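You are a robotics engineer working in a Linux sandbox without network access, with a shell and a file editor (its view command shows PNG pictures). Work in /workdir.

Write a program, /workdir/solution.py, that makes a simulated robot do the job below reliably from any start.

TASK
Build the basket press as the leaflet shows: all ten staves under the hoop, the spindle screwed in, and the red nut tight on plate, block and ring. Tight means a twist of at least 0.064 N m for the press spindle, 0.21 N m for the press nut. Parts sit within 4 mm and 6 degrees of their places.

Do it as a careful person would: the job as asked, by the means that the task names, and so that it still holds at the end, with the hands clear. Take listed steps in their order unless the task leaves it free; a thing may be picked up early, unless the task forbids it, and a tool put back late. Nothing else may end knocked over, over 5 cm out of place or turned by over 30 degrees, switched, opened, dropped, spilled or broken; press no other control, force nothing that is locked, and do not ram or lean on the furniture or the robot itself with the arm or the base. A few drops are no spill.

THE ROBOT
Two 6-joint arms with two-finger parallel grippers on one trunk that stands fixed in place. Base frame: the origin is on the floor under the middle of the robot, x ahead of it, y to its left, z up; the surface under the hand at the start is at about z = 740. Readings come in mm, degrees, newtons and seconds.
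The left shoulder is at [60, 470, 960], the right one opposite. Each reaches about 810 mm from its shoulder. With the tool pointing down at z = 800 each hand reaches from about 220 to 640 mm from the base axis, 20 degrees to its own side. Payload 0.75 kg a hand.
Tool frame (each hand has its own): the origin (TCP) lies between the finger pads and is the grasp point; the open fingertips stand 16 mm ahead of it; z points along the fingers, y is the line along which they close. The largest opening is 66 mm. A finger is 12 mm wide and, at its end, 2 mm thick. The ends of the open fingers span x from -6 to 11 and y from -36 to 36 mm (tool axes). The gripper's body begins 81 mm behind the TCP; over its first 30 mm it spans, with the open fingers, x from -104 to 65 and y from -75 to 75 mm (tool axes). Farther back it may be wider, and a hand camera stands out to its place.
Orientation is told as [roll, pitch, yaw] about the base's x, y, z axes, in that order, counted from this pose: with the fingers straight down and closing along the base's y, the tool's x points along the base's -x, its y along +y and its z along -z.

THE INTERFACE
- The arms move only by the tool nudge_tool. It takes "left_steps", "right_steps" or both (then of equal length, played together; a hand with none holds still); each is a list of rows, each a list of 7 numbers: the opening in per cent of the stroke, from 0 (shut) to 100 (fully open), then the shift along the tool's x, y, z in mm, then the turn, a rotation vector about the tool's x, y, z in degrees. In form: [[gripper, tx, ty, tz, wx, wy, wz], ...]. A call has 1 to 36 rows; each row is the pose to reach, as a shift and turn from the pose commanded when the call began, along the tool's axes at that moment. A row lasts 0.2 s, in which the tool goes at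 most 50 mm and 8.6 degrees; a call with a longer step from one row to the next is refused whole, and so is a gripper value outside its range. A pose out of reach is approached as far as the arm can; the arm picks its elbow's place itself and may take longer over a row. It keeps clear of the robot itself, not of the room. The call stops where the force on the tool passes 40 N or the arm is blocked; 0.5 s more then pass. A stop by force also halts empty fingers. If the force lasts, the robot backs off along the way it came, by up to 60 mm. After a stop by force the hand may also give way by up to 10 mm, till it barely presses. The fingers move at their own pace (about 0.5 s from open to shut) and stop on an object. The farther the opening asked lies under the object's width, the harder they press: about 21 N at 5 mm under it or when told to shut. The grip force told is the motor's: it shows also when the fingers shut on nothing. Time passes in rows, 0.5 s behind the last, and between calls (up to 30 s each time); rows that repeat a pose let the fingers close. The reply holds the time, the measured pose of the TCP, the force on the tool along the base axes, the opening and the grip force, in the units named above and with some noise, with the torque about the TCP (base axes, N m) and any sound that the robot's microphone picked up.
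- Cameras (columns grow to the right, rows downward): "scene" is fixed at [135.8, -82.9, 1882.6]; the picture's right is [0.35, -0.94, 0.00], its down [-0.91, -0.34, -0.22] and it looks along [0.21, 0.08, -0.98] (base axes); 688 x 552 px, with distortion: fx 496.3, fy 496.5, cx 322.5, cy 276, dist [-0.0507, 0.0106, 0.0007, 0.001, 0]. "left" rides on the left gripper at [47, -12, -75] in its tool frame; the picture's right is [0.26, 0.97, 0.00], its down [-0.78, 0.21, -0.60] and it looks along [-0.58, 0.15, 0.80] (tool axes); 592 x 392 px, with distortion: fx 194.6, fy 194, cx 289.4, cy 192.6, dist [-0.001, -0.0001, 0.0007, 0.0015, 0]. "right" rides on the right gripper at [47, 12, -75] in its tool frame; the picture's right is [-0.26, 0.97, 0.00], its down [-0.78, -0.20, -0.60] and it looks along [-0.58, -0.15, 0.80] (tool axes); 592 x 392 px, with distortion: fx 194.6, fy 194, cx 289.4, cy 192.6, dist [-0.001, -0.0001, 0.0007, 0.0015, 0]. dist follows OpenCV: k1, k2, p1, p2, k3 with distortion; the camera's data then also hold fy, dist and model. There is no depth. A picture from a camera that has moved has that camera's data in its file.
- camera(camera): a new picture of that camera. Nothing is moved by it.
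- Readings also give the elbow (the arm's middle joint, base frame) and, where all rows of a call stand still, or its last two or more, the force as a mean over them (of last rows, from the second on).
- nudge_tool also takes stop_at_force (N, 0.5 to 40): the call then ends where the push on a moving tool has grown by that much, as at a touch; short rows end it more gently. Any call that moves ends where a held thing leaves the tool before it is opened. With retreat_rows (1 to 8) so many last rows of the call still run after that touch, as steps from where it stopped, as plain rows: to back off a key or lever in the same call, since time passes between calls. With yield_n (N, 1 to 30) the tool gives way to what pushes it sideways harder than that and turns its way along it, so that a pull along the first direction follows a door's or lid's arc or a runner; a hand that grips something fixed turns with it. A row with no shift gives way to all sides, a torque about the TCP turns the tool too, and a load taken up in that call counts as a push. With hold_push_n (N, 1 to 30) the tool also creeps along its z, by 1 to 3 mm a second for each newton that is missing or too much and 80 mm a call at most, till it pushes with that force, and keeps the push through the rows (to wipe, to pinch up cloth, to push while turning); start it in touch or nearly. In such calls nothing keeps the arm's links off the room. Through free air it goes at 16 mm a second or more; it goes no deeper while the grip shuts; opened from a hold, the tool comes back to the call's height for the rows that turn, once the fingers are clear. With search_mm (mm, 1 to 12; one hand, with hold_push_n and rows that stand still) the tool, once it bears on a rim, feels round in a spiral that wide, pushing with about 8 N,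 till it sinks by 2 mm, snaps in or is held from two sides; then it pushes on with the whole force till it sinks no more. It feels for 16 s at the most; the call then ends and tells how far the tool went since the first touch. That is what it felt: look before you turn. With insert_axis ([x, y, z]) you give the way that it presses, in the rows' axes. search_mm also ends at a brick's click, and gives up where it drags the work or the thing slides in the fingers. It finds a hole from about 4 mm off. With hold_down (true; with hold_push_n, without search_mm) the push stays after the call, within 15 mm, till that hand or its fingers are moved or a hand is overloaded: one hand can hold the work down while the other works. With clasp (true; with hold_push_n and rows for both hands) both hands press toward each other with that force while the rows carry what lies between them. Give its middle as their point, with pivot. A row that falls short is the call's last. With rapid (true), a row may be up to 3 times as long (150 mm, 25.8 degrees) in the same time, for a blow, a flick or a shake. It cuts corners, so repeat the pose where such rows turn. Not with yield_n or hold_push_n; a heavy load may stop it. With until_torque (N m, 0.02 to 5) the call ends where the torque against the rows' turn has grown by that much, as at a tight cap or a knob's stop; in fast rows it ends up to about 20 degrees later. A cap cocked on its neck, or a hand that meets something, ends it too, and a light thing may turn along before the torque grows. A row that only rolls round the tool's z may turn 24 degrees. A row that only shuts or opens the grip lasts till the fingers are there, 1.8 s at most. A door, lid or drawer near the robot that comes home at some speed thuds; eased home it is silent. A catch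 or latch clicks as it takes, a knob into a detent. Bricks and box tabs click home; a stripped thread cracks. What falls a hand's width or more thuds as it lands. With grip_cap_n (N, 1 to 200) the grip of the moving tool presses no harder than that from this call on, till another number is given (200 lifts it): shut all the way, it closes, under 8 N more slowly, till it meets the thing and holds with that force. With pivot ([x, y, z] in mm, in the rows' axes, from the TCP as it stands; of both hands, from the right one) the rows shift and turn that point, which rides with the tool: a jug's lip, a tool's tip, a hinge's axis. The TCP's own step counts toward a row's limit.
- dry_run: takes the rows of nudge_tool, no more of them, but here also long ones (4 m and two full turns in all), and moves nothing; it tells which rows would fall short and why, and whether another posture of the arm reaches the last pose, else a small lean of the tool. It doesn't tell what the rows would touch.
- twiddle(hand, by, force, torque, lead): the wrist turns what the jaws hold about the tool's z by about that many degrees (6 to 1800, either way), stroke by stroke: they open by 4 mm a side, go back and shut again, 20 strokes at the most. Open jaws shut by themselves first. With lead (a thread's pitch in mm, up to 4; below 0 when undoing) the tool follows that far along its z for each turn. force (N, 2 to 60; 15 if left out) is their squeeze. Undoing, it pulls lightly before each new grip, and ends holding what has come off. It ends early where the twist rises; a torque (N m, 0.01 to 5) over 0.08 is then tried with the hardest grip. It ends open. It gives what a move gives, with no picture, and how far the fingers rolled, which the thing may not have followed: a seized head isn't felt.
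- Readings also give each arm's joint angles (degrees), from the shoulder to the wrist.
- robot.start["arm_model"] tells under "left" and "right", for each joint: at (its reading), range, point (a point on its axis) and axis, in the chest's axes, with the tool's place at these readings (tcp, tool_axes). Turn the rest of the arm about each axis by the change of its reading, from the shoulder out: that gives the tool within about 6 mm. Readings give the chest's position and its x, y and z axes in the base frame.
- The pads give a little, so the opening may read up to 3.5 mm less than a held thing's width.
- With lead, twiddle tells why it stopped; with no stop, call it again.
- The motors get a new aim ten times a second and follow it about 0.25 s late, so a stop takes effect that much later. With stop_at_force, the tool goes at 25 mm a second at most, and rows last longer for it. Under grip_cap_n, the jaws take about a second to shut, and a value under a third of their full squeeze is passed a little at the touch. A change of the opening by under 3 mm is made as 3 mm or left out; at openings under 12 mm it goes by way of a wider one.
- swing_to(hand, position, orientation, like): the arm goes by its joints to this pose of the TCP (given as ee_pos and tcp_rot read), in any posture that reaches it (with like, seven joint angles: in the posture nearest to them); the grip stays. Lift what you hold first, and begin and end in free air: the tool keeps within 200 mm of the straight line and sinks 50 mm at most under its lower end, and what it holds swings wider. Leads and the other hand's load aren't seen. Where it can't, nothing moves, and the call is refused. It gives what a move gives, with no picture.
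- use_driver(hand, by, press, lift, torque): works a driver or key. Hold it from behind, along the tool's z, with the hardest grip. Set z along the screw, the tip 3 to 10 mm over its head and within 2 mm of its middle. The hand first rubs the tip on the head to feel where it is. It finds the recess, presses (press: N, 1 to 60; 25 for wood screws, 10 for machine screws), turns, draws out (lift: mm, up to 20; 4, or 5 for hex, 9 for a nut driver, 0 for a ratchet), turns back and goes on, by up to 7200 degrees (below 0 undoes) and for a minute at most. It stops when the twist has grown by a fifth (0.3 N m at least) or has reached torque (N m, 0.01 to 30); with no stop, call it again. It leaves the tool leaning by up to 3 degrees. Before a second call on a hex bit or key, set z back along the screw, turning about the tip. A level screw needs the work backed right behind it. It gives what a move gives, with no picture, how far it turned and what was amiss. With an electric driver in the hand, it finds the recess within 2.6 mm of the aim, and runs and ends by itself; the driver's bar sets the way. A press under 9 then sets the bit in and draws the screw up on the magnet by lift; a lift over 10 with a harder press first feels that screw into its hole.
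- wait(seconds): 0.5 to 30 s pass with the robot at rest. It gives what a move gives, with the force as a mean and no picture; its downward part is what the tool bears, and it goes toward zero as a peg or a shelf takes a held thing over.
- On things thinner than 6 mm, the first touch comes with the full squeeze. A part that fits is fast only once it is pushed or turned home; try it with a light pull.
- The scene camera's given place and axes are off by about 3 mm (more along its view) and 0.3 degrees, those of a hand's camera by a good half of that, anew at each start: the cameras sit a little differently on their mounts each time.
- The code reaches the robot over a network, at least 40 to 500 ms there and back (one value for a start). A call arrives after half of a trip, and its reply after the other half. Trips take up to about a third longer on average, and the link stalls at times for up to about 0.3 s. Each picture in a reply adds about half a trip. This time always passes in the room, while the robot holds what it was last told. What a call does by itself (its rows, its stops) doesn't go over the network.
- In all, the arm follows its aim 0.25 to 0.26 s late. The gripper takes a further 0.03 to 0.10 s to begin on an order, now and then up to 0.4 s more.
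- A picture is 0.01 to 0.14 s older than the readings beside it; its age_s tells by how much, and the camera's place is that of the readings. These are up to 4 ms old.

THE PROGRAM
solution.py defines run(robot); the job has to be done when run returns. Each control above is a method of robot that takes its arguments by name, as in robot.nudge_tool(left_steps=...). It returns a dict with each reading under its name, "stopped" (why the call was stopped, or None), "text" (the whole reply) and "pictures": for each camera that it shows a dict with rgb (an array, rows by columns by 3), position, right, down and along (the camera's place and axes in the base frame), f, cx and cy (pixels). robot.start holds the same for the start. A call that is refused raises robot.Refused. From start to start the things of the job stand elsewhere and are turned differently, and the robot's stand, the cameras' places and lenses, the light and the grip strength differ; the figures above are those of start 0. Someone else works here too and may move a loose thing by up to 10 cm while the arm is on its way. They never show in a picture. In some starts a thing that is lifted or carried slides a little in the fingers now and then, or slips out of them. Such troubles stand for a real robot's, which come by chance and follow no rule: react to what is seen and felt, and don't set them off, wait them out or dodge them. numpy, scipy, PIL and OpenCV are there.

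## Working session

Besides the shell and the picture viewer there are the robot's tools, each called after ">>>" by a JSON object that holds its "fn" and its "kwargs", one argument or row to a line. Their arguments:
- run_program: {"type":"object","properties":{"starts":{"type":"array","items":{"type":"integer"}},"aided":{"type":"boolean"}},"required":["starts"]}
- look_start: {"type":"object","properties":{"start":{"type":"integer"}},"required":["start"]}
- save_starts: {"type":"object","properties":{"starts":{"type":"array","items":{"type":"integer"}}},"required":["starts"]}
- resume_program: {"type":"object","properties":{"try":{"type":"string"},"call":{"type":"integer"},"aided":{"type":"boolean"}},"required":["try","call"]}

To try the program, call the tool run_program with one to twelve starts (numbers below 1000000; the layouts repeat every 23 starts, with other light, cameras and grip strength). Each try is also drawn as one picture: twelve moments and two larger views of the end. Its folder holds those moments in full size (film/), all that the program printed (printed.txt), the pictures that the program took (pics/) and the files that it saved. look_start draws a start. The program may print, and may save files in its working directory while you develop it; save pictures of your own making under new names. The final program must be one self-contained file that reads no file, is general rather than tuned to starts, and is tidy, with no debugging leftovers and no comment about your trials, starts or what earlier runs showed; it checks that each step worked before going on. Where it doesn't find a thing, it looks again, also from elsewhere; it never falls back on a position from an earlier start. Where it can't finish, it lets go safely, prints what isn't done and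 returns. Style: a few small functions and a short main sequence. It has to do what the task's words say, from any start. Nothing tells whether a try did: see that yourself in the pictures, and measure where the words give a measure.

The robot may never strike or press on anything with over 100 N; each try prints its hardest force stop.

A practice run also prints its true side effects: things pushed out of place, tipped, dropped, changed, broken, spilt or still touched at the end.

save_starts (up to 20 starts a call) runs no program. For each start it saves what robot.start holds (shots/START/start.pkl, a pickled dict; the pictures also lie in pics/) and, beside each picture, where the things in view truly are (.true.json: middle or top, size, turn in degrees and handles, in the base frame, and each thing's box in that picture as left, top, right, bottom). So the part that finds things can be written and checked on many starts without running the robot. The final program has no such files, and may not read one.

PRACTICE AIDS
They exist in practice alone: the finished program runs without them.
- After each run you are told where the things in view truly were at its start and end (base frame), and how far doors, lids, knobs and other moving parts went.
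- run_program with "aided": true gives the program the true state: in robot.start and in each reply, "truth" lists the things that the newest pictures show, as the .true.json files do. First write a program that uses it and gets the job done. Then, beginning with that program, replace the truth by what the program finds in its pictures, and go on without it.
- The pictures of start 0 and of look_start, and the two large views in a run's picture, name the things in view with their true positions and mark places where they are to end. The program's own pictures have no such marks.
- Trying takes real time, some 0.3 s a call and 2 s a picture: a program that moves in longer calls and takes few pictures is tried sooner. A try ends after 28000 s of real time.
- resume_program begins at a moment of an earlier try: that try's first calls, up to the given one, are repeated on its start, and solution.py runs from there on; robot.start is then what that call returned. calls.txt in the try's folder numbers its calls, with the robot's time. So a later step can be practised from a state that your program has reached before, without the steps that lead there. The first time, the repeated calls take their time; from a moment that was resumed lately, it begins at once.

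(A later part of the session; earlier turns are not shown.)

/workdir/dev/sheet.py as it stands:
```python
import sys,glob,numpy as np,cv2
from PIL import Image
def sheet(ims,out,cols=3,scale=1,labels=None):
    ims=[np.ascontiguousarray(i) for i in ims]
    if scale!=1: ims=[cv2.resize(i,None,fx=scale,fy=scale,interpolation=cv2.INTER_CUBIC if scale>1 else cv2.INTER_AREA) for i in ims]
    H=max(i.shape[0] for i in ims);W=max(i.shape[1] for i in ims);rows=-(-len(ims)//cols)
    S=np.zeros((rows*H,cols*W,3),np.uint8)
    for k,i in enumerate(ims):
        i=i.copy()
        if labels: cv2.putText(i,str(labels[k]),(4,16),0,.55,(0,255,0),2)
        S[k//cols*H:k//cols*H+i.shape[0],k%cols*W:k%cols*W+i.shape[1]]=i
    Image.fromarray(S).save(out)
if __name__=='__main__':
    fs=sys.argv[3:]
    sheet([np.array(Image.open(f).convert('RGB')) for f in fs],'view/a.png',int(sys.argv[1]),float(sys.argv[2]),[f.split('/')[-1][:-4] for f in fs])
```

>>> {"fn": "run_program", "kwargs": {
  "starts": [0,1,2,3,5,8,10,11,15,16,17,21]
}}

```text
start 0: the program ran to its end; ended at 10 s after 10 calls; force stops 0; side effects: none; picture: runs/014_start0/film.png
truly, at the start (base frame, mm): oak stave middle [404.0, 340.0, 800.0], turned -91.0 degrees; oak stave middle [404.0, 298.0, 800.0], turned -91.0 degrees; oak stave middle [403.0, 256.0, 800.0], turned -91.0 degrees; oak stave middle [403.0, 214.0, 800.0], turned -91.0 degrees; oak stave middle [402.0, 172.0, 800.0], turned -91.0 degrees; oak stave middle [484.0, 340.0, 800.0], turned -91.0 degrees; oak stave middle [484.0, 298.0, 800.0], turned -91.0 degrees; oak stave middle [483.0, 256.0, 800.0], turned -91.0 degrees; oak stave middle [483.0, 214.0, 800.0], turned -91.0 degrees; oak stave middle [482.0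, 172.0, 800.0], turned -91.0 degrees; basket hoop middle [598.0, -126.0, 749.0], turned -75.0 degrees; press plate middle [739.0, -366.0, 784.0], turned -80.0 degrees; pressure block middle [306.0, -347.0, 751.0], turned -99.0 degrees; thrust ring middle [333.0, -151.0, 745.0], turned -152.0 degrees; press spindle middle [482.0, -315.0, 819.0], turned -93.0 degrees; press nut middle [407.0, 50.0, 753.0], turned 139.0 degrees
truly, at the end (base frame, mm): oak stave middle [404.0, 340.0, 800.0], turned -91.0 degrees; oak stave middle [404.0, 298.0, 800.0], turned -91.0 degrees; oak stave middle [403.0, 256.0, 800.0], turned -91.0 degrees; oak stave middle [403.0, 214.0, 800.0], turned -91.0 degrees; oak stave middle [402.0, 172.0, 800.0], turned -91.0 degrees; oak stave middle [484.0, 340.0, 800.0], turned -91.0 degrees; oak stave middle [484.0, 298.0, 800.0], turned -91.0 degrees; oak stave middle [483.0, 256.0, 800.0], turned -91.0 degrees; oak stave middle [483.0, 214.0, 800.0], turned -91.0 degrees; oak stave middle [482.0, 172.0, 800.0], turned -91.0 degrees; basket hoop middle [598.0, -126.0, 749.0], turned -75.0 degrees; press plate middle [739.0, -366.0, 784.0], turned -80.0 degrees; pressure block middle [306.0, -347.0, 751.0], turned -99.0 degrees; thrust ring middle [333.0, -151.0, 745.0], turned -152.0 degrees; press spindle middle [482.0, -315.0, 819.0], turned -93.0 degrees; press nut middle [407.0, 50.0, 753.0], turned 139.0 degrees

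start 1: the program ran to its end; ended at 9 s after 10 calls; force stops 0; side effects: none; picture: runs/014_start1/film.png
truly, at the start (base frame, mm): oak stave middle [462.0, 387.0, 800.0], turned -60.0 degrees; oak stave middle [483.0, 350.0, 800.0], turned -60.0 degrees; oak stave middle [503.0, 314.0, 800.0], turned -60.0 degrees; oak stave middle [524.0, 277.0, 800.0], turned -60.0 degrees; oak stave middle [545.0, 241.0, 800.0], turned -60.0 degrees; oak stave middle [532.0, 426.0, 800.0], turned -60.0 degrees; oak stave middle [552.0, 390.0, 800.0], turned -60.0 degrees; oak stave middle [573.0, 353.0, 800.0], turned -60.0 degrees; oak stave middle [594.0, 316.0, 800.0], turned -60.0 degrees; oak stave middle [614.0, 280.0, 800.0], turned -60.0 degrees; basket hoop middle [346.0, 71.0, 749.0], turned 171.0 degrees; press plate middle [565.0, -136.0, 784.0], turned 108.0 degrees; pressure block middle [615.0, -381.0, 751.0], turned -93.0 degrees; thrust ring middle [394.0, -144.0, 745.0], turned -20.0 degrees; press spindle middle [474.0, -316.0, 819.0], turned -107.0 degrees; press nut middle [361.0, 287.0, 753.0], turned 163.0 degrees
truly, at the end (base frame, mm): oak stave middle [462.0, 387.0, 800.0], turned -60.0 degrees; oak stave middle [483.0, 350.0, 800.0], turned -60.0 degrees; oak stave middle [503.0, 314.0, 800.0], turned -60.0 degrees; oak stave middle [524.0, 277.0, 800.0], turned -60.0 degrees; oak stave middle [545.0, 241.0, 800.0], turned -60.0 degrees; oak stave middle [532.0, 426.0, 800.0], turned -60.0 degrees; oak stave middle [552.0, 390.0, 800.0], turned -60.0 degrees; oak stave middle [573.0, 353.0, 800.0], turned -60.0 degrees; oak stave middle [594.0, 316.0, 800.0], turned -60.0 degrees; oak stave middle [614.0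, 280.0, 800.0], turned -60.0 degrees; basket hoop middle [346.0, 71.0, 749.0], turned 171.0 degrees; press plate middle [565.0, -136.0, 784.0], turned 108.0 degrees; pressure block middle [615.0, -381.0, 751.0], turned -93.0 degrees; thrust ring middle [394.0, -144.0, 745.0], turned -20.0 degrees; press spindle middle [474.0, -316.0, 819.0], turned -107.0 degrees; press nut middle [361.0, 287.0, 753.0], turned 163.0 degrees

start 2: the program ran to its end; ended at 8 s after 10 calls; force stops 0; side effects: none; picture: runs/014_start2/film.png
truly, at the start (base frame, mm): oak stave middle [505.0, 367.0, 800.0], turned -89.0 degrees; oak stave middle [506.0, 325.0, 800.0], turned -89.0 degrees; oak stave middle [506.0, 283.0, 800.0], turned -89.0 degrees; oak stave middle [507.0, 241.0, 800.0], turned -89.0 degrees; oak stave middle [507.0, 199.0, 800.0], turned -89.0 degrees; oak stave middle [585.0, 368.0, 800.0], turned -89.0 degrees; oak stave middle [586.0, 326.0, 800.0], turned -89.0 degrees; oak stave middle [586.0, 284.0, 800.0], turned -89.0 degrees; oak stave middle [587.0, 242.0, 800.0], turned -89.0 degrees; oak stave middle [587.0, 200.0, 800.0], turned -89.0 degrees; basket hoop middle [454.0, -169.0, 749.0], turned 21.0 degrees; press plate middle [629.0, -130.0, 784.0], turned -97.0 degrees; pressure block middle [697.0, -254.0, 751.0], turned 116.0 degrees; thrust ring middle [368.0, -310.0, 745.0], turned -49.0 degrees; press spindle middle [580.0, -358.0, 819.0], turned -120.0 degrees; press nut middle [361.0, 90.0, 753.0], turned 173.0 degrees
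truly, at the end (base frame, mm): oak stave middle [505.0, 367.0, 800.0], turned -89.0 degrees; oak stave middle [506.0, 325.0, 800.0], turned -89.0 degrees; oak stave middle [506.0, 283.0, 800.0], turned -89.0 degrees; oak stave middle [507.0, 241.0, 800.0], turned -89.0 degrees; oak stave middle [507.0, 199.0, 800.0], turned -89.0 degrees; oak stave middle [586.0, 284.0, 800.0], turned -89.0 degrees; oak stave middle [587.0, 242.0, 800.0], turned -89.0 degrees; oak stave middle [587.0, 200.0, 800.0], turned -89.0 degrees; basket hoop middle [454.0, -169.0, 749.0], turned 21.0 degrees; press plate middle [629.0, -130.0, 784.0], turned -97.0 degrees; pressure block middle [697.0, -254.0, 751.0], turned 116.0 degrees; thrust ring middle [368.0, -310.0, 745.0], turned -49.0 degrees; press spindle middle [580.0, -358.0, 819.0], turned -120.0 degrees; press nut middle [361.0, 90.0, 753.0], turned 173.0 degrees; stave holder middle [546.0, 283.0, 754.0], turned -89.0 degrees; spindle holder middle [580.0, -358.0, 760.0], turned -120.0 degrees

start 3: the program ran to its end; ended at 7 s after 10 calls; force stops 0; side effects: none; picture: runs/014_start3/film.png
truly, at the start (base frame, mm): oak stave middle [528.0, 350.0, 800.0], turned -98.0 degrees; oak stave middle [523.0, 308.0, 800.0], turned -98.0 degrees; oak stave middle [517.0, 267.0, 800.0], turned -98.0 degrees; oak stave middle [511.0, 225.0, 800.0], turned -98.0 degrees; oak stave middle [505.0, 183.0, 800.0], turned -98.0 degrees; oak stave middle [608.0, 339.0, 800.0], turned -98.0 degrees; oak stave middle [602.0, 297.0, 800.0], turned -98.0 degrees; oak stave middle [596.0, 256.0, 800.0], turned -98.0 degrees; oak stave middle [590.0, 214.0, 800.0], turned -98.0 degrees; oak stave middle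 [585.0, 173.0, 800.0], turned -98.0 degrees; basket hoop middle [366.0, -120.0, 749.0], turned 165.0 degrees; press plate middle [562.0, -127.0, 784.0], turned 68.0 degrees; pressure block middle [711.0, -264.0, 751.0], turned 131.0 degrees; thrust ring middle [491.0, -375.0, 745.0], turned -175.0 degrees; press spindle middle [558.0, -245.0, 819.0], turned -119.0 degrees; press nut middle [410.0, 58.0, 753.0], turned 139.0 degrees
truly, at the end (base frame, mm): oak stave middle [528.0, 350.0, 800.0], turned -98.0 degrees; oak stave middle [523.0, 308.0, 800.0], turned -98.0 degrees; oak stave middle [517.0, 267.0, 800.0], turned -98.0 degrees; oak stave middle [511.0, 225.0, 800.0], turned -98.0 degrees; oak stave middle [505.0, 183.0, 800.0], turned -98.0 degrees; oak stave middle [602.0, 297.0, 800.0], turned -98.0 degrees; oak stave middle [596.0, 256.0, 800.0], turned -98.0 degrees; oak stave middle [590.0, 214.0, 800.0], turned -98.0 degrees; oak stave middle [585.0, 173.0, 800.0], turned -98.0 degrees; basket hoop middle [366.0, -120.0, 749.0], turned 165.0 degrees; press plate middle [562.0, -127.0, 784.0], turned 68.0 degrees; pressure block middle [711.0, -264.0, 751.0], turned 131.0 degrees; thrust ring middle [491.0, -375.0, 745.0], turned -175.0 degrees; press spindle middle [558.0, -245.0, 819.0], turned -119.0 degrees; press nut middle [410.0, 58.0, 753.0], turned 139.0 degrees; spindle holder middle [558.0, -245.0, 760.0], turned -119.0 degrees

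start 5: the program ran to its end; ended at 7 s after 10 calls; force stops 0; side effects: none; picture: runs/014_start5/film.png
truly, at the start (base frame, mm): oak stave middle [502.0, 328.0, 800.0], turned -82.0 degrees; oak stave middle [508.0, 287.0, 800.0], turned -82.0 degrees; oak stave middle [514.0, 245.0, 800.0], turned -82.0 degrees; oak stave middle [519.0, 203.0, 800.0], turned -82.0 degrees; oak stave middle [525.0, 162.0, 800.0], turned -82.0 degrees; oak stave middle [581.0, 339.0, 800.0], turned -82.0 degrees; oak stave middle [587.0, 298.0, 800.0], turned -82.0 degrees; oak stave middle [593.0, 256.0, 800.0], turned -82.0 degrees; oak stave middle [599.0, 215.0, 800.0], turned -82.0 degrees; oak stave middle [605.0, 173.0, 800.0], turned -82.0 degrees; basket hoop middle [370.0, -87.0, 749.0], turned -19.0 degrees; press plate middle [667.0, -125.0, 784.0], turned -102.0 degrees; pressure block middle [433.0, -253.0, 751.0], turned 73.0 degrees; thrust ring middle [415.0, -359.0, 745.0], turned -57.0 degrees; press spindle middle [567.0, -266.0, 819.0], turned -99.0 degrees; press nut middle [714.0, 250.0, 753.0], turned -60.0 degrees
truly, at the end (base frame, mm): oak stave middle [502.0, 328.0, 800.0], turned -82.0 degrees; oak stave middle [508.0, 287.0, 800.0], turned -82.0 degrees; oak stave middle [514.0, 245.0, 800.0], turned -82.0 degrees; oak stave middle [519.0, 203.0, 800.0], turned -82.0 degrees; oak stave middle [525.0, 162.0, 800.0], turned -82.0 degrees; oak stave middle [581.0, 339.0, 800.0], turned -82.0 degrees; oak stave middle [587.0, 298.0, 800.0], turned -82.0 degrees; oak stave middle [593.0, 256.0, 800.0], turned -82.0 degrees; oak stave middle [599.0, 215.0, 800.0], turned -82.0 degrees; oak stave middle [605.0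, 173.0, 800.0], turned -82.0 degrees; basket hoop middle [370.0, -87.0, 749.0], turned -19.0 degrees; press plate middle [667.0, -125.0, 784.0], turned -102.0 degrees; pressure block middle [433.0, -253.0, 751.0], turned 73.0 degrees; thrust ring middle [415.0, -359.0, 745.0], turned -57.0 degrees; press spindle middle [567.0, -266.0, 819.0], turned -99.0 degrees; press nut middle [714.0, 250.0, 753.0], turned -60.0 degrees

start 8: the program ran to its end; ended at 8 s after 10 calls; force stops 0; side effects: none; picture: runs/014_start8/film.png
truly, at the start (base frame, mm): oak stave middle [495.0, 265.0, 800.0], turned -83.0 degrees; oak stave middle [500.0, 224.0, 800.0], turned -83.0 degrees; oak stave middle [505.0, 182.0, 800.0], turned -83.0 degrees; oak stave middle [510.0, 140.0, 800.0], turned -83.0 degrees; oak stave middle [515.0, 98.0, 800.0], turned -83.0 degrees; oak stave middle [575.0, 275.0, 800.0], turned -83.0 degrees; oak stave middle [579.0, 233.0, 800.0], turned -83.0 degrees; oak stave middle [584.0, 191.0, 800.0], turned -83.0 degrees; oak stave middle [589.0, 149.0, 800.0], turned -83.0 degrees; oak stave middle [594.0, 108.0, 800.0], turned -83.0 degrees; basket hoop middle [394.0, -242.0, 749.0], turned 88.0 degrees; press plate middle [569.0, -210.0, 784.0], turned -63.0 degrees; pressure block middle [738.0, -337.0, 751.0], turned -97.0 degrees; thrust ring middle [430.0, -423.0, 745.0], turned 3.0 degrees; press spindle middle [558.0, -356.0, 819.0], turned -119.0 degrees; press nut middle [376.0, -96.0, 753.0], turned 8.0 degrees
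truly, at the end (base frame, mm): oak stave middle [495.0, 265.0, 800.0], turned -83.0 degrees; oak stave middle [500.0, 224.0, 800.0], turned -83.0 degrees; oak stave middle [505.0, 182.0, 800.0], turned -83.0 degrees; oak stave middle [510.0, 140.0, 800.0], turned -83.0 degrees; oak stave middle [515.0, 98.0, 800.0], turned -83.0 degrees; oak stave middle [575.0, 275.0, 800.0], turned -83.0 degrees; oak stave middle [579.0, 233.0, 800.0], turned -83.0 degrees; oak stave middle [584.0, 191.0, 800.0], turned -83.0 degrees; oak stave middle [589.0, 149.0, 800.0], turned -83.0 degrees; oak stave middle [594.0, 108.0, 800.0], turned -83.0 degrees; basket hoop middle [394.0, -242.0, 749.0], turned 88.0 degrees; press plate middle [569.0, -210.0, 784.0], turned -63.0 degrees; pressure block middle [738.0, -337.0, 751.0], turned -97.0 degrees; thrust ring middle [430.0, -423.0, 745.0], turned 3.0 degrees; press spindle middle [558.0, -356.0, 819.0], turned -119.0 degrees; press nut middle [376.0, -96.0, 753.0], turned 8.0 degrees

start 10: the program ran to its end; ended at 10 s after 10 calls; force stops 0; side effects: none; picture: runs/014_start10/film.png
truly, at the start (base frame, mm): oak stave middle [520.0, 455.0, 800.0], turned -104.0 degrees; oak stave middle [510.0, 415.0, 800.0], turned -104.0 degrees; oak stave middle [499.0, 374.0, 800.0], turned -104.0 degrees; oak stave middle [489.0, 333.0, 800.0], turned -104.0 degrees; oak stave middle [479.0, 292.0, 800.0], turned -104.0 degrees; oak stave middle [597.0, 436.0, 800.0], turned -104.0 degrees; oak stave middle [587.0, 395.0, 800.0], turned -104.0 degrees; oak stave middle [577.0, 354.0, 800.0], turned -104.0 degrees; oak stave middle [567.0, 314.0, 800.0], turned -104.0 degrees; oak stave middle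 [557.0, 273.0, 800.0], turned -104.0 degrees; basket hoop middle [433.0, -112.0, 749.0], turned -7.0 degrees; press plate middle [603.0, -6.0, 784.0], turned 117.0 degrees; pressure block middle [630.0, -131.0, 751.0], turned -19.0 degrees; thrust ring middle [620.0, -286.0, 745.0], turned -144.0 degrees; press spindle middle [525.0, -250.0, 819.0], turned -103.0 degrees; press nut middle [308.0, 137.0, 753.0], turned -170.0 degrees
truly, at the end (base frame, mm): oak stave middle [520.0, 455.0, 800.0], turned -104.0 degrees; oak stave middle [510.0, 415.0, 800.0], turned -104.0 degrees; oak stave middle [499.0, 374.0, 800.0], turned -104.0 degrees; oak stave middle [489.0, 333.0, 800.0], turned -104.0 degrees; oak stave middle [479.0, 292.0, 800.0], turned -104.0 degrees; oak stave middle [597.0, 436.0, 800.0], turned -104.0 degrees; oak stave middle [587.0, 395.0, 800.0], turned -104.0 degrees; oak stave middle [577.0, 354.0, 800.0], turned -104.0 degrees; oak stave middle [567.0, 314.0, 800.0], turned -104.0 degrees; oak stave middle [557.0, 273.0, 800.0], turned -104.0 degrees; basket hoop middle [433.0, -112.0, 749.0], turned -7.0 degrees; press plate middle [603.0, -6.0, 784.0], turned 117.0 degrees; pressure block middle [630.0, -131.0, 751.0], turned -19.0 degrees; thrust ring middle [620.0, -286.0, 745.0], turned -144.0 degrees; press spindle middle [525.0, -250.0, 819.0], turned -103.0 degrees; press nut middle [308.0, 137.0, 753.0], turned -170.0 degrees

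start 11: the program ran to its end; ended at 8 s after 10 calls; force stops 0; side effects: none; picture: runs/014_start11/film.png
truly, at the start (base frame, mm): oak stave middle [530.0, 280.0, 800.0], turned -92.0 degrees; oak stave middle [528.0, 238.0, 800.0], turned -92.0 degrees; oak stave middle [526.0, 196.0, 800.0], turned -92.0 degrees; oak stave middle [525.0, 154.0, 800.0], turned -92.0 degrees; oak stave middle [523.0, 112.0, 800.0], turned -92.0 degrees; oak stave middle [610.0, 277.0, 800.0], turned -92.0 degrees; oak stave middle [608.0, 235.0, 800.0], turned -92.0 degrees; oak stave middle [606.0, 193.0, 800.0], turned -92.0 degrees; oak stave middle [605.0, 151.0, 800.0], turned -92.0 degrees; oak stave middle [603.0, 109.0, 800.0], turned -92.0 degrees; basket hoop middle [320.0, -204.0, 749.0], turned -96.0 degrees; press plate middle [625.0, -204.0, 784.0], turned -12.0 degrees; pressure block middle [468.0, -286.0, 751.0], turned 175.0 degrees; thrust ring middle [520.0, -404.0, 745.0], turned 92.0 degrees; press spindle middle [642.0, -415.0, 819.0], turned -115.0 degrees; press nut middle [406.0, 108.0, 753.0], turned -10.0 degrees
truly, at the end (base frame, mm): oak stave middle [530.0, 280.0, 800.0], turned -92.0 degrees; oak stave middle [528.0, 238.0, 800.0], turned -92.0 degrees; oak stave middle [526.0, 196.0, 800.0], turned -92.0 degrees; oak stave middle [525.0, 154.0, 800.0], turned -92.0 degrees; oak stave middle [523.0, 112.0, 800.0], turned -92.0 degrees; oak stave middle [610.0, 277.0, 800.0], turned -92.0 degrees; oak stave middle [608.0, 235.0, 800.0], turned -92.0 degrees; oak stave middle [606.0, 193.0, 800.0], turned -92.0 degrees; oak stave middle [605.0, 151.0, 800.0], turned -92.0 degrees; oak stave middle [603.0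, 109.0, 800.0], turned -92.0 degrees; basket hoop middle [320.0, -204.0, 749.0], turned -96.0 degrees; press plate middle [625.0, -204.0, 784.0], turned -12.0 degrees; pressure block middle [468.0, -286.0, 751.0], turned 175.0 degrees; thrust ring middle [520.0, -404.0, 745.0], turned 92.0 degrees; press spindle middle [642.0, -415.0, 819.0], turned -115.0 degrees; press nut middle [406.0, 108.0, 753.0], turned -10.0 degrees

start 15: the program ran to its end; ended at 9 s after 10 calls; force stops 0; side effects: none; picture: runs/014_start15/film.png
truly, at the start (base frame, mm): oak stave middle [583.0, 257.0, 800.0], turned -116.0 degrees; oak stave middle [565.0, 219.0, 800.0], turned -116.0 degrees; oak stave middle [546.0, 182.0, 800.0], turned -116.0 degrees; oak stave middle [527.0, 144.0, 800.0], turned -116.0 degrees; oak stave middle [509.0, 106.0, 800.0], turned -116.0 degrees; oak stave middle [655.0, 221.0, 800.0], turned -116.0 degrees; oak stave middle [636.0, 184.0, 800.0], turned -116.0 degrees; oak stave middle [618.0, 146.0, 800.0], turned -116.0 degrees; oak stave middle [599.0, 109.0, 800.0], turned -116.0 degrees; oak stave middle [580.0, 71.0, 800.0], turned -116.0 degrees; basket hoop middle [395.0, -466.0, 749.0], turned -155.0 degrees; press plate middle [372.0, -26.0, 784.0], turned 69.0 degrees; pressure block middle [617.0, -263.0, 751.0], turned -53.0 degrees; thrust ring middle [539.0, -328.0, 745.0], turned -10.0 degrees; press spindle middle [589.0, -408.0, 819.0], turned -77.0 degrees; press nut middle [338.0, 134.0, 753.0], turned -27.0 degrees
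truly, at the end (base frame, mm): oak stave middle [583.0, 257.0, 800.0], turned -116.0 degrees; oak stave middle [565.0, 219.0, 800.0], turned -116.0 degrees; oak stave middle [546.0, 182.0, 800.0], turned -116.0 degrees; oak stave middle [527.0, 144.0, 800.0], turned -116.0 degrees; oak stave middle [509.0, 106.0, 800.0], turned -116.0 degrees; oak stave middle [655.0, 221.0, 800.0], turned -116.0 degrees; oak stave middle [636.0, 184.0, 800.0], turned -116.0 degrees; oak stave middle [618.0, 146.0, 800.0], turned -116.0 degrees; oak stave middle [599.0, 109.0, 800.0], turned -116.0 degrees; oak stave middle [580.0, 71.0, 800.0], turned -116.0 degrees; basket hoop middle [395.0, -466.0, 749.0], turned -155.0 degrees; press plate middle [372.0, -26.0, 784.0], turned 69.0 degrees; pressure block middle [617.0, -263.0, 751.0], turned -53.0 degrees; thrust ring middle [539.0, -328.0, 745.0], turned -10.0 degrees; press spindle middle [589.0, -408.0, 819.0], turned -77.0 degrees; press nut middle [338.0, 134.0, 753.0], turned -27.0 degrees

start 16: the program ran to its end; ended at 7 s after 10 calls; force stops 0; side effects: none; picture: runs/014_start16/film.png
truly, at the start (base frame, mm): oak stave middle [531.0, 294.0, 800.0], turned -84.0 degrees; oak stave middle [536.0, 252.0, 800.0], turned -84.0 degrees; oak stave middle [541.0, 210.0, 800.0], turned -84.0 degrees; oak stave middle [545.0, 168.0, 800.0], turned -84.0 degrees; oak stave middle [550.0, 127.0, 800.0], turned -84.0 degrees; oak stave middle [611.0, 302.0, 800.0], turned -84.0 degrees; oak stave middle [615.0, 261.0, 800.0], turned -84.0 degrees; oak stave middle [620.0, 219.0, 800.0], turned -84.0 degrees; oak stave middle [625.0, 177.0, 800.0], turned -84.0 degrees; oak stave middle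 [629.0, 136.0, 800.0], turned -84.0 degrees; basket hoop middle [349.0, -101.0, 749.0], turned -95.0 degrees; press plate middle [594.0, -206.0, 784.0], turned -31.0 degrees; pressure block middle [392.0, -308.0, 751.0], turned 25.0 degrees; thrust ring middle [691.0, -361.0, 745.0], turned 154.0 degrees; press spindle middle [590.0, -391.0, 819.0], turned -75.0 degrees; press nut middle [311.0, 94.0, 753.0], turned -74.0 degrees
truly, at the end (base frame, mm): oak stave middle [531.0, 294.0, 800.0], turned -84.0 degrees; oak stave middle [536.0, 252.0, 800.0], turned -84.0 degrees; oak stave middle [541.0, 210.0, 800.0], turned -84.0 degrees; oak stave middle [545.0, 168.0, 800.0], turned -84.0 degrees; oak stave middle [550.0, 127.0, 800.0], turned -84.0 degrees; oak stave middle [611.0, 302.0, 800.0], turned -84.0 degrees; oak stave middle [615.0, 261.0, 800.0], turned -84.0 degrees; oak stave middle [620.0, 219.0, 800.0], turned -84.0 degrees; oak stave middle [625.0, 177.0, 800.0], turned -84.0 degrees; oak stave middle [629.0, 136.0, 800.0], turned -84.0 degrees; basket hoop middle [349.0, -101.0, 749.0], turned -95.0 degrees; press plate middle [594.0, -206.0, 784.0], turned -31.0 degrees; pressure block middle [392.0, -308.0, 751.0], turned 25.0 degrees; thrust ring middle [691.0, -361.0, 745.0], turned 154.0 degrees; press spindle middle [590.0, -391.0, 819.0], turned -75.0 degrees; press nut middle [311.0, 94.0, 753.0], turned -74.0 degrees

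start 17: the program ran to its end; ended at 9 s after 10 calls; force stops 0; side effects: none; picture: runs/014_start17/film.png
truly, at the start (base frame, mm): oak stave middle [504.0, 369.0, 800.0], turned -71.0 degrees; oak stave middle [518.0, 329.0, 800.0], turned -71.0 degrees; oak stave middle [532.0, 290.0, 800.0], turned -71.0 degrees; oak stave middle [545.0, 250.0, 800.0], turned -71.0 degrees; oak stave middle [559.0, 210.0, 800.0], turned -71.0 degrees; oak stave middle [580.0, 395.0, 800.0], turned -71.0 degrees; oak stave middle [594.0, 355.0, 800.0], turned -71.0 degrees; oak stave middle [607.0, 315.0, 800.0], turned -71.0 degrees; oak stave middle [621.0, 276.0, 800.0], turned -71.0 degrees; oak stave middle [635.0, 236.0, 800.0], turned -71.0 degrees; basket hoop middle [332.0, 24.0, 749.0], turned -152.0 degrees; press plate middle [533.0, -107.0, 784.0], turned -85.0 degrees; pressure block middle [697.0, -230.0, 751.0], turned 161.0 degrees; thrust ring middle [385.0, -218.0, 745.0], turned 172.0 degrees; press spindle middle [593.0, -274.0, 819.0], turned -69.0 degrees; press nut middle [276.0, 287.0, 753.0], turned 157.0 degrees
truly, at the end (base frame, mm): oak stave middle [504.0, 369.0, 800.0], turned -71.0 degrees; oak stave middle [518.0, 329.0, 800.0], turned -71.0 degrees; oak stave middle [532.0, 290.0, 800.0], turned -71.0 degrees; oak stave middle [545.0, 250.0, 800.0], turned -71.0 degrees; oak stave middle [559.0, 210.0, 800.0], turned -71.0 degrees; oak stave middle [580.0, 395.0, 800.0], turned -71.0 degrees; oak stave middle [594.0, 355.0, 800.0], turned -71.0 degrees; oak stave middle [607.0, 315.0, 800.0], turned -71.0 degrees; oak stave middle [621.0, 276.0, 800.0], turned -71.0 degrees; oak stave middle [635.0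, 236.0, 800.0], turned -71.0 degrees; basket hoop middle [332.0, 24.0, 749.0], turned -152.0 degrees; press plate middle [533.0, -107.0, 784.0], turned -85.0 degrees; pressure block middle [697.0, -230.0, 751.0], turned 161.0 degrees; thrust ring middle [385.0, -218.0, 745.0], turned 172.0 degrees; press spindle middle [593.0, -274.0, 819.0], turned -69.0 degrees; press nut middle [276.0, 287.0, 753.0], turned 157.0 degrees

start 21: the program ran to its end; ended at 7 s after 10 calls; force stops 0; side effects: none; picture: runs/014_start21/film.png
truly, at the start (base frame, mm): oak stave middle [455.0, 146.0, 800.0], turned -124.0 degrees; oak stave middle [432.0, 111.0, 800.0], turned -124.0 degrees; oak stave middle [409.0, 76.0, 800.0], turned -124.0 degrees; oak stave middle [386.0, 41.0, 800.0], turned -124.0 degrees; oak stave middle [362.0, 6.0, 800.0], turned -124.0 degrees; oak stave middle [522.0, 101.0, 800.0], turned -124.0 degrees; oak stave middle [499.0, 66.0, 800.0], turned -124.0 degrees; oak stave middle [475.0, 31.0, 800.0], turned -124.0 degrees; oak stave middle [452.0, -4.0, 800.0], turned -124.0 degrees; oak stave middle [429.0, -39.0, 800.0], turned -124.0 degrees; basket hoop middle [318.0, -372.0, 749.0], turned 113.0 degrees; press plate middle [555.0, -364.0, 784.0], turned 111.0 degrees; pressure block middle [764.0, -398.0, 751.0], turned -126.0 degrees; thrust ring middle [468.0, -471.0, 745.0], turned 43.0 degrees; press spindle middle [592.0, -533.0, 819.0], turned -92.0 degrees; press nut middle [329.0, -166.0, 753.0], turned -36.0 degrees
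truly, at the end (base frame, mm): oak stave middle [455.0, 146.0, 800.0], turned -124.0 degrees; oak stave middle [432.0, 111.0, 800.0], turned -124.0 degrees; oak stave middle [409.0, 76.0, 800.0], turned -124.0 degrees; oak stave middle [386.0, 41.0, 800.0], turned -124.0 degrees; oak stave middle [362.0, 6.0, 800.0], turned -124.0 degrees; oak stave middle [522.0, 101.0, 800.0], turned -124.0 degrees; oak stave middle [499.0, 66.0, 800.0], turned -124.0 degrees; oak stave middle [475.0, 31.0, 800.0], turned -124.0 degrees; oak stave middle [452.0, -4.0, 800.0], turned -124.0 degrees; oak stave middle [429.0, -39.0, 800.0], turned -124.0 degrees; basket hoop middle [318.0, -372.0, 749.0], turned 113.0 degrees; press plate middle [555.0, -364.0, 784.0], turned 111.0 degrees; pressure block middle [764.0, -398.0, 751.0], turned -126.0 degrees; thrust ring middle [468.0, -471.0, 745.0], turned 43.0 degrees; press spindle middle [592.0, -533.0, 819.0], turned -92.0 degrees; press nut middle [329.0, -166.0, 753.0], turned -36.0 degrees
```

```bash
cd /workdir && python3 dev/sheet.py 3 0.9 runs/014_start{5,15,21}/pics/00{3_scene,4_left,5_right}.png runs/014_start21/pics/0{08_scene,09_left,10_right}.png
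```

```text
(no output)
```

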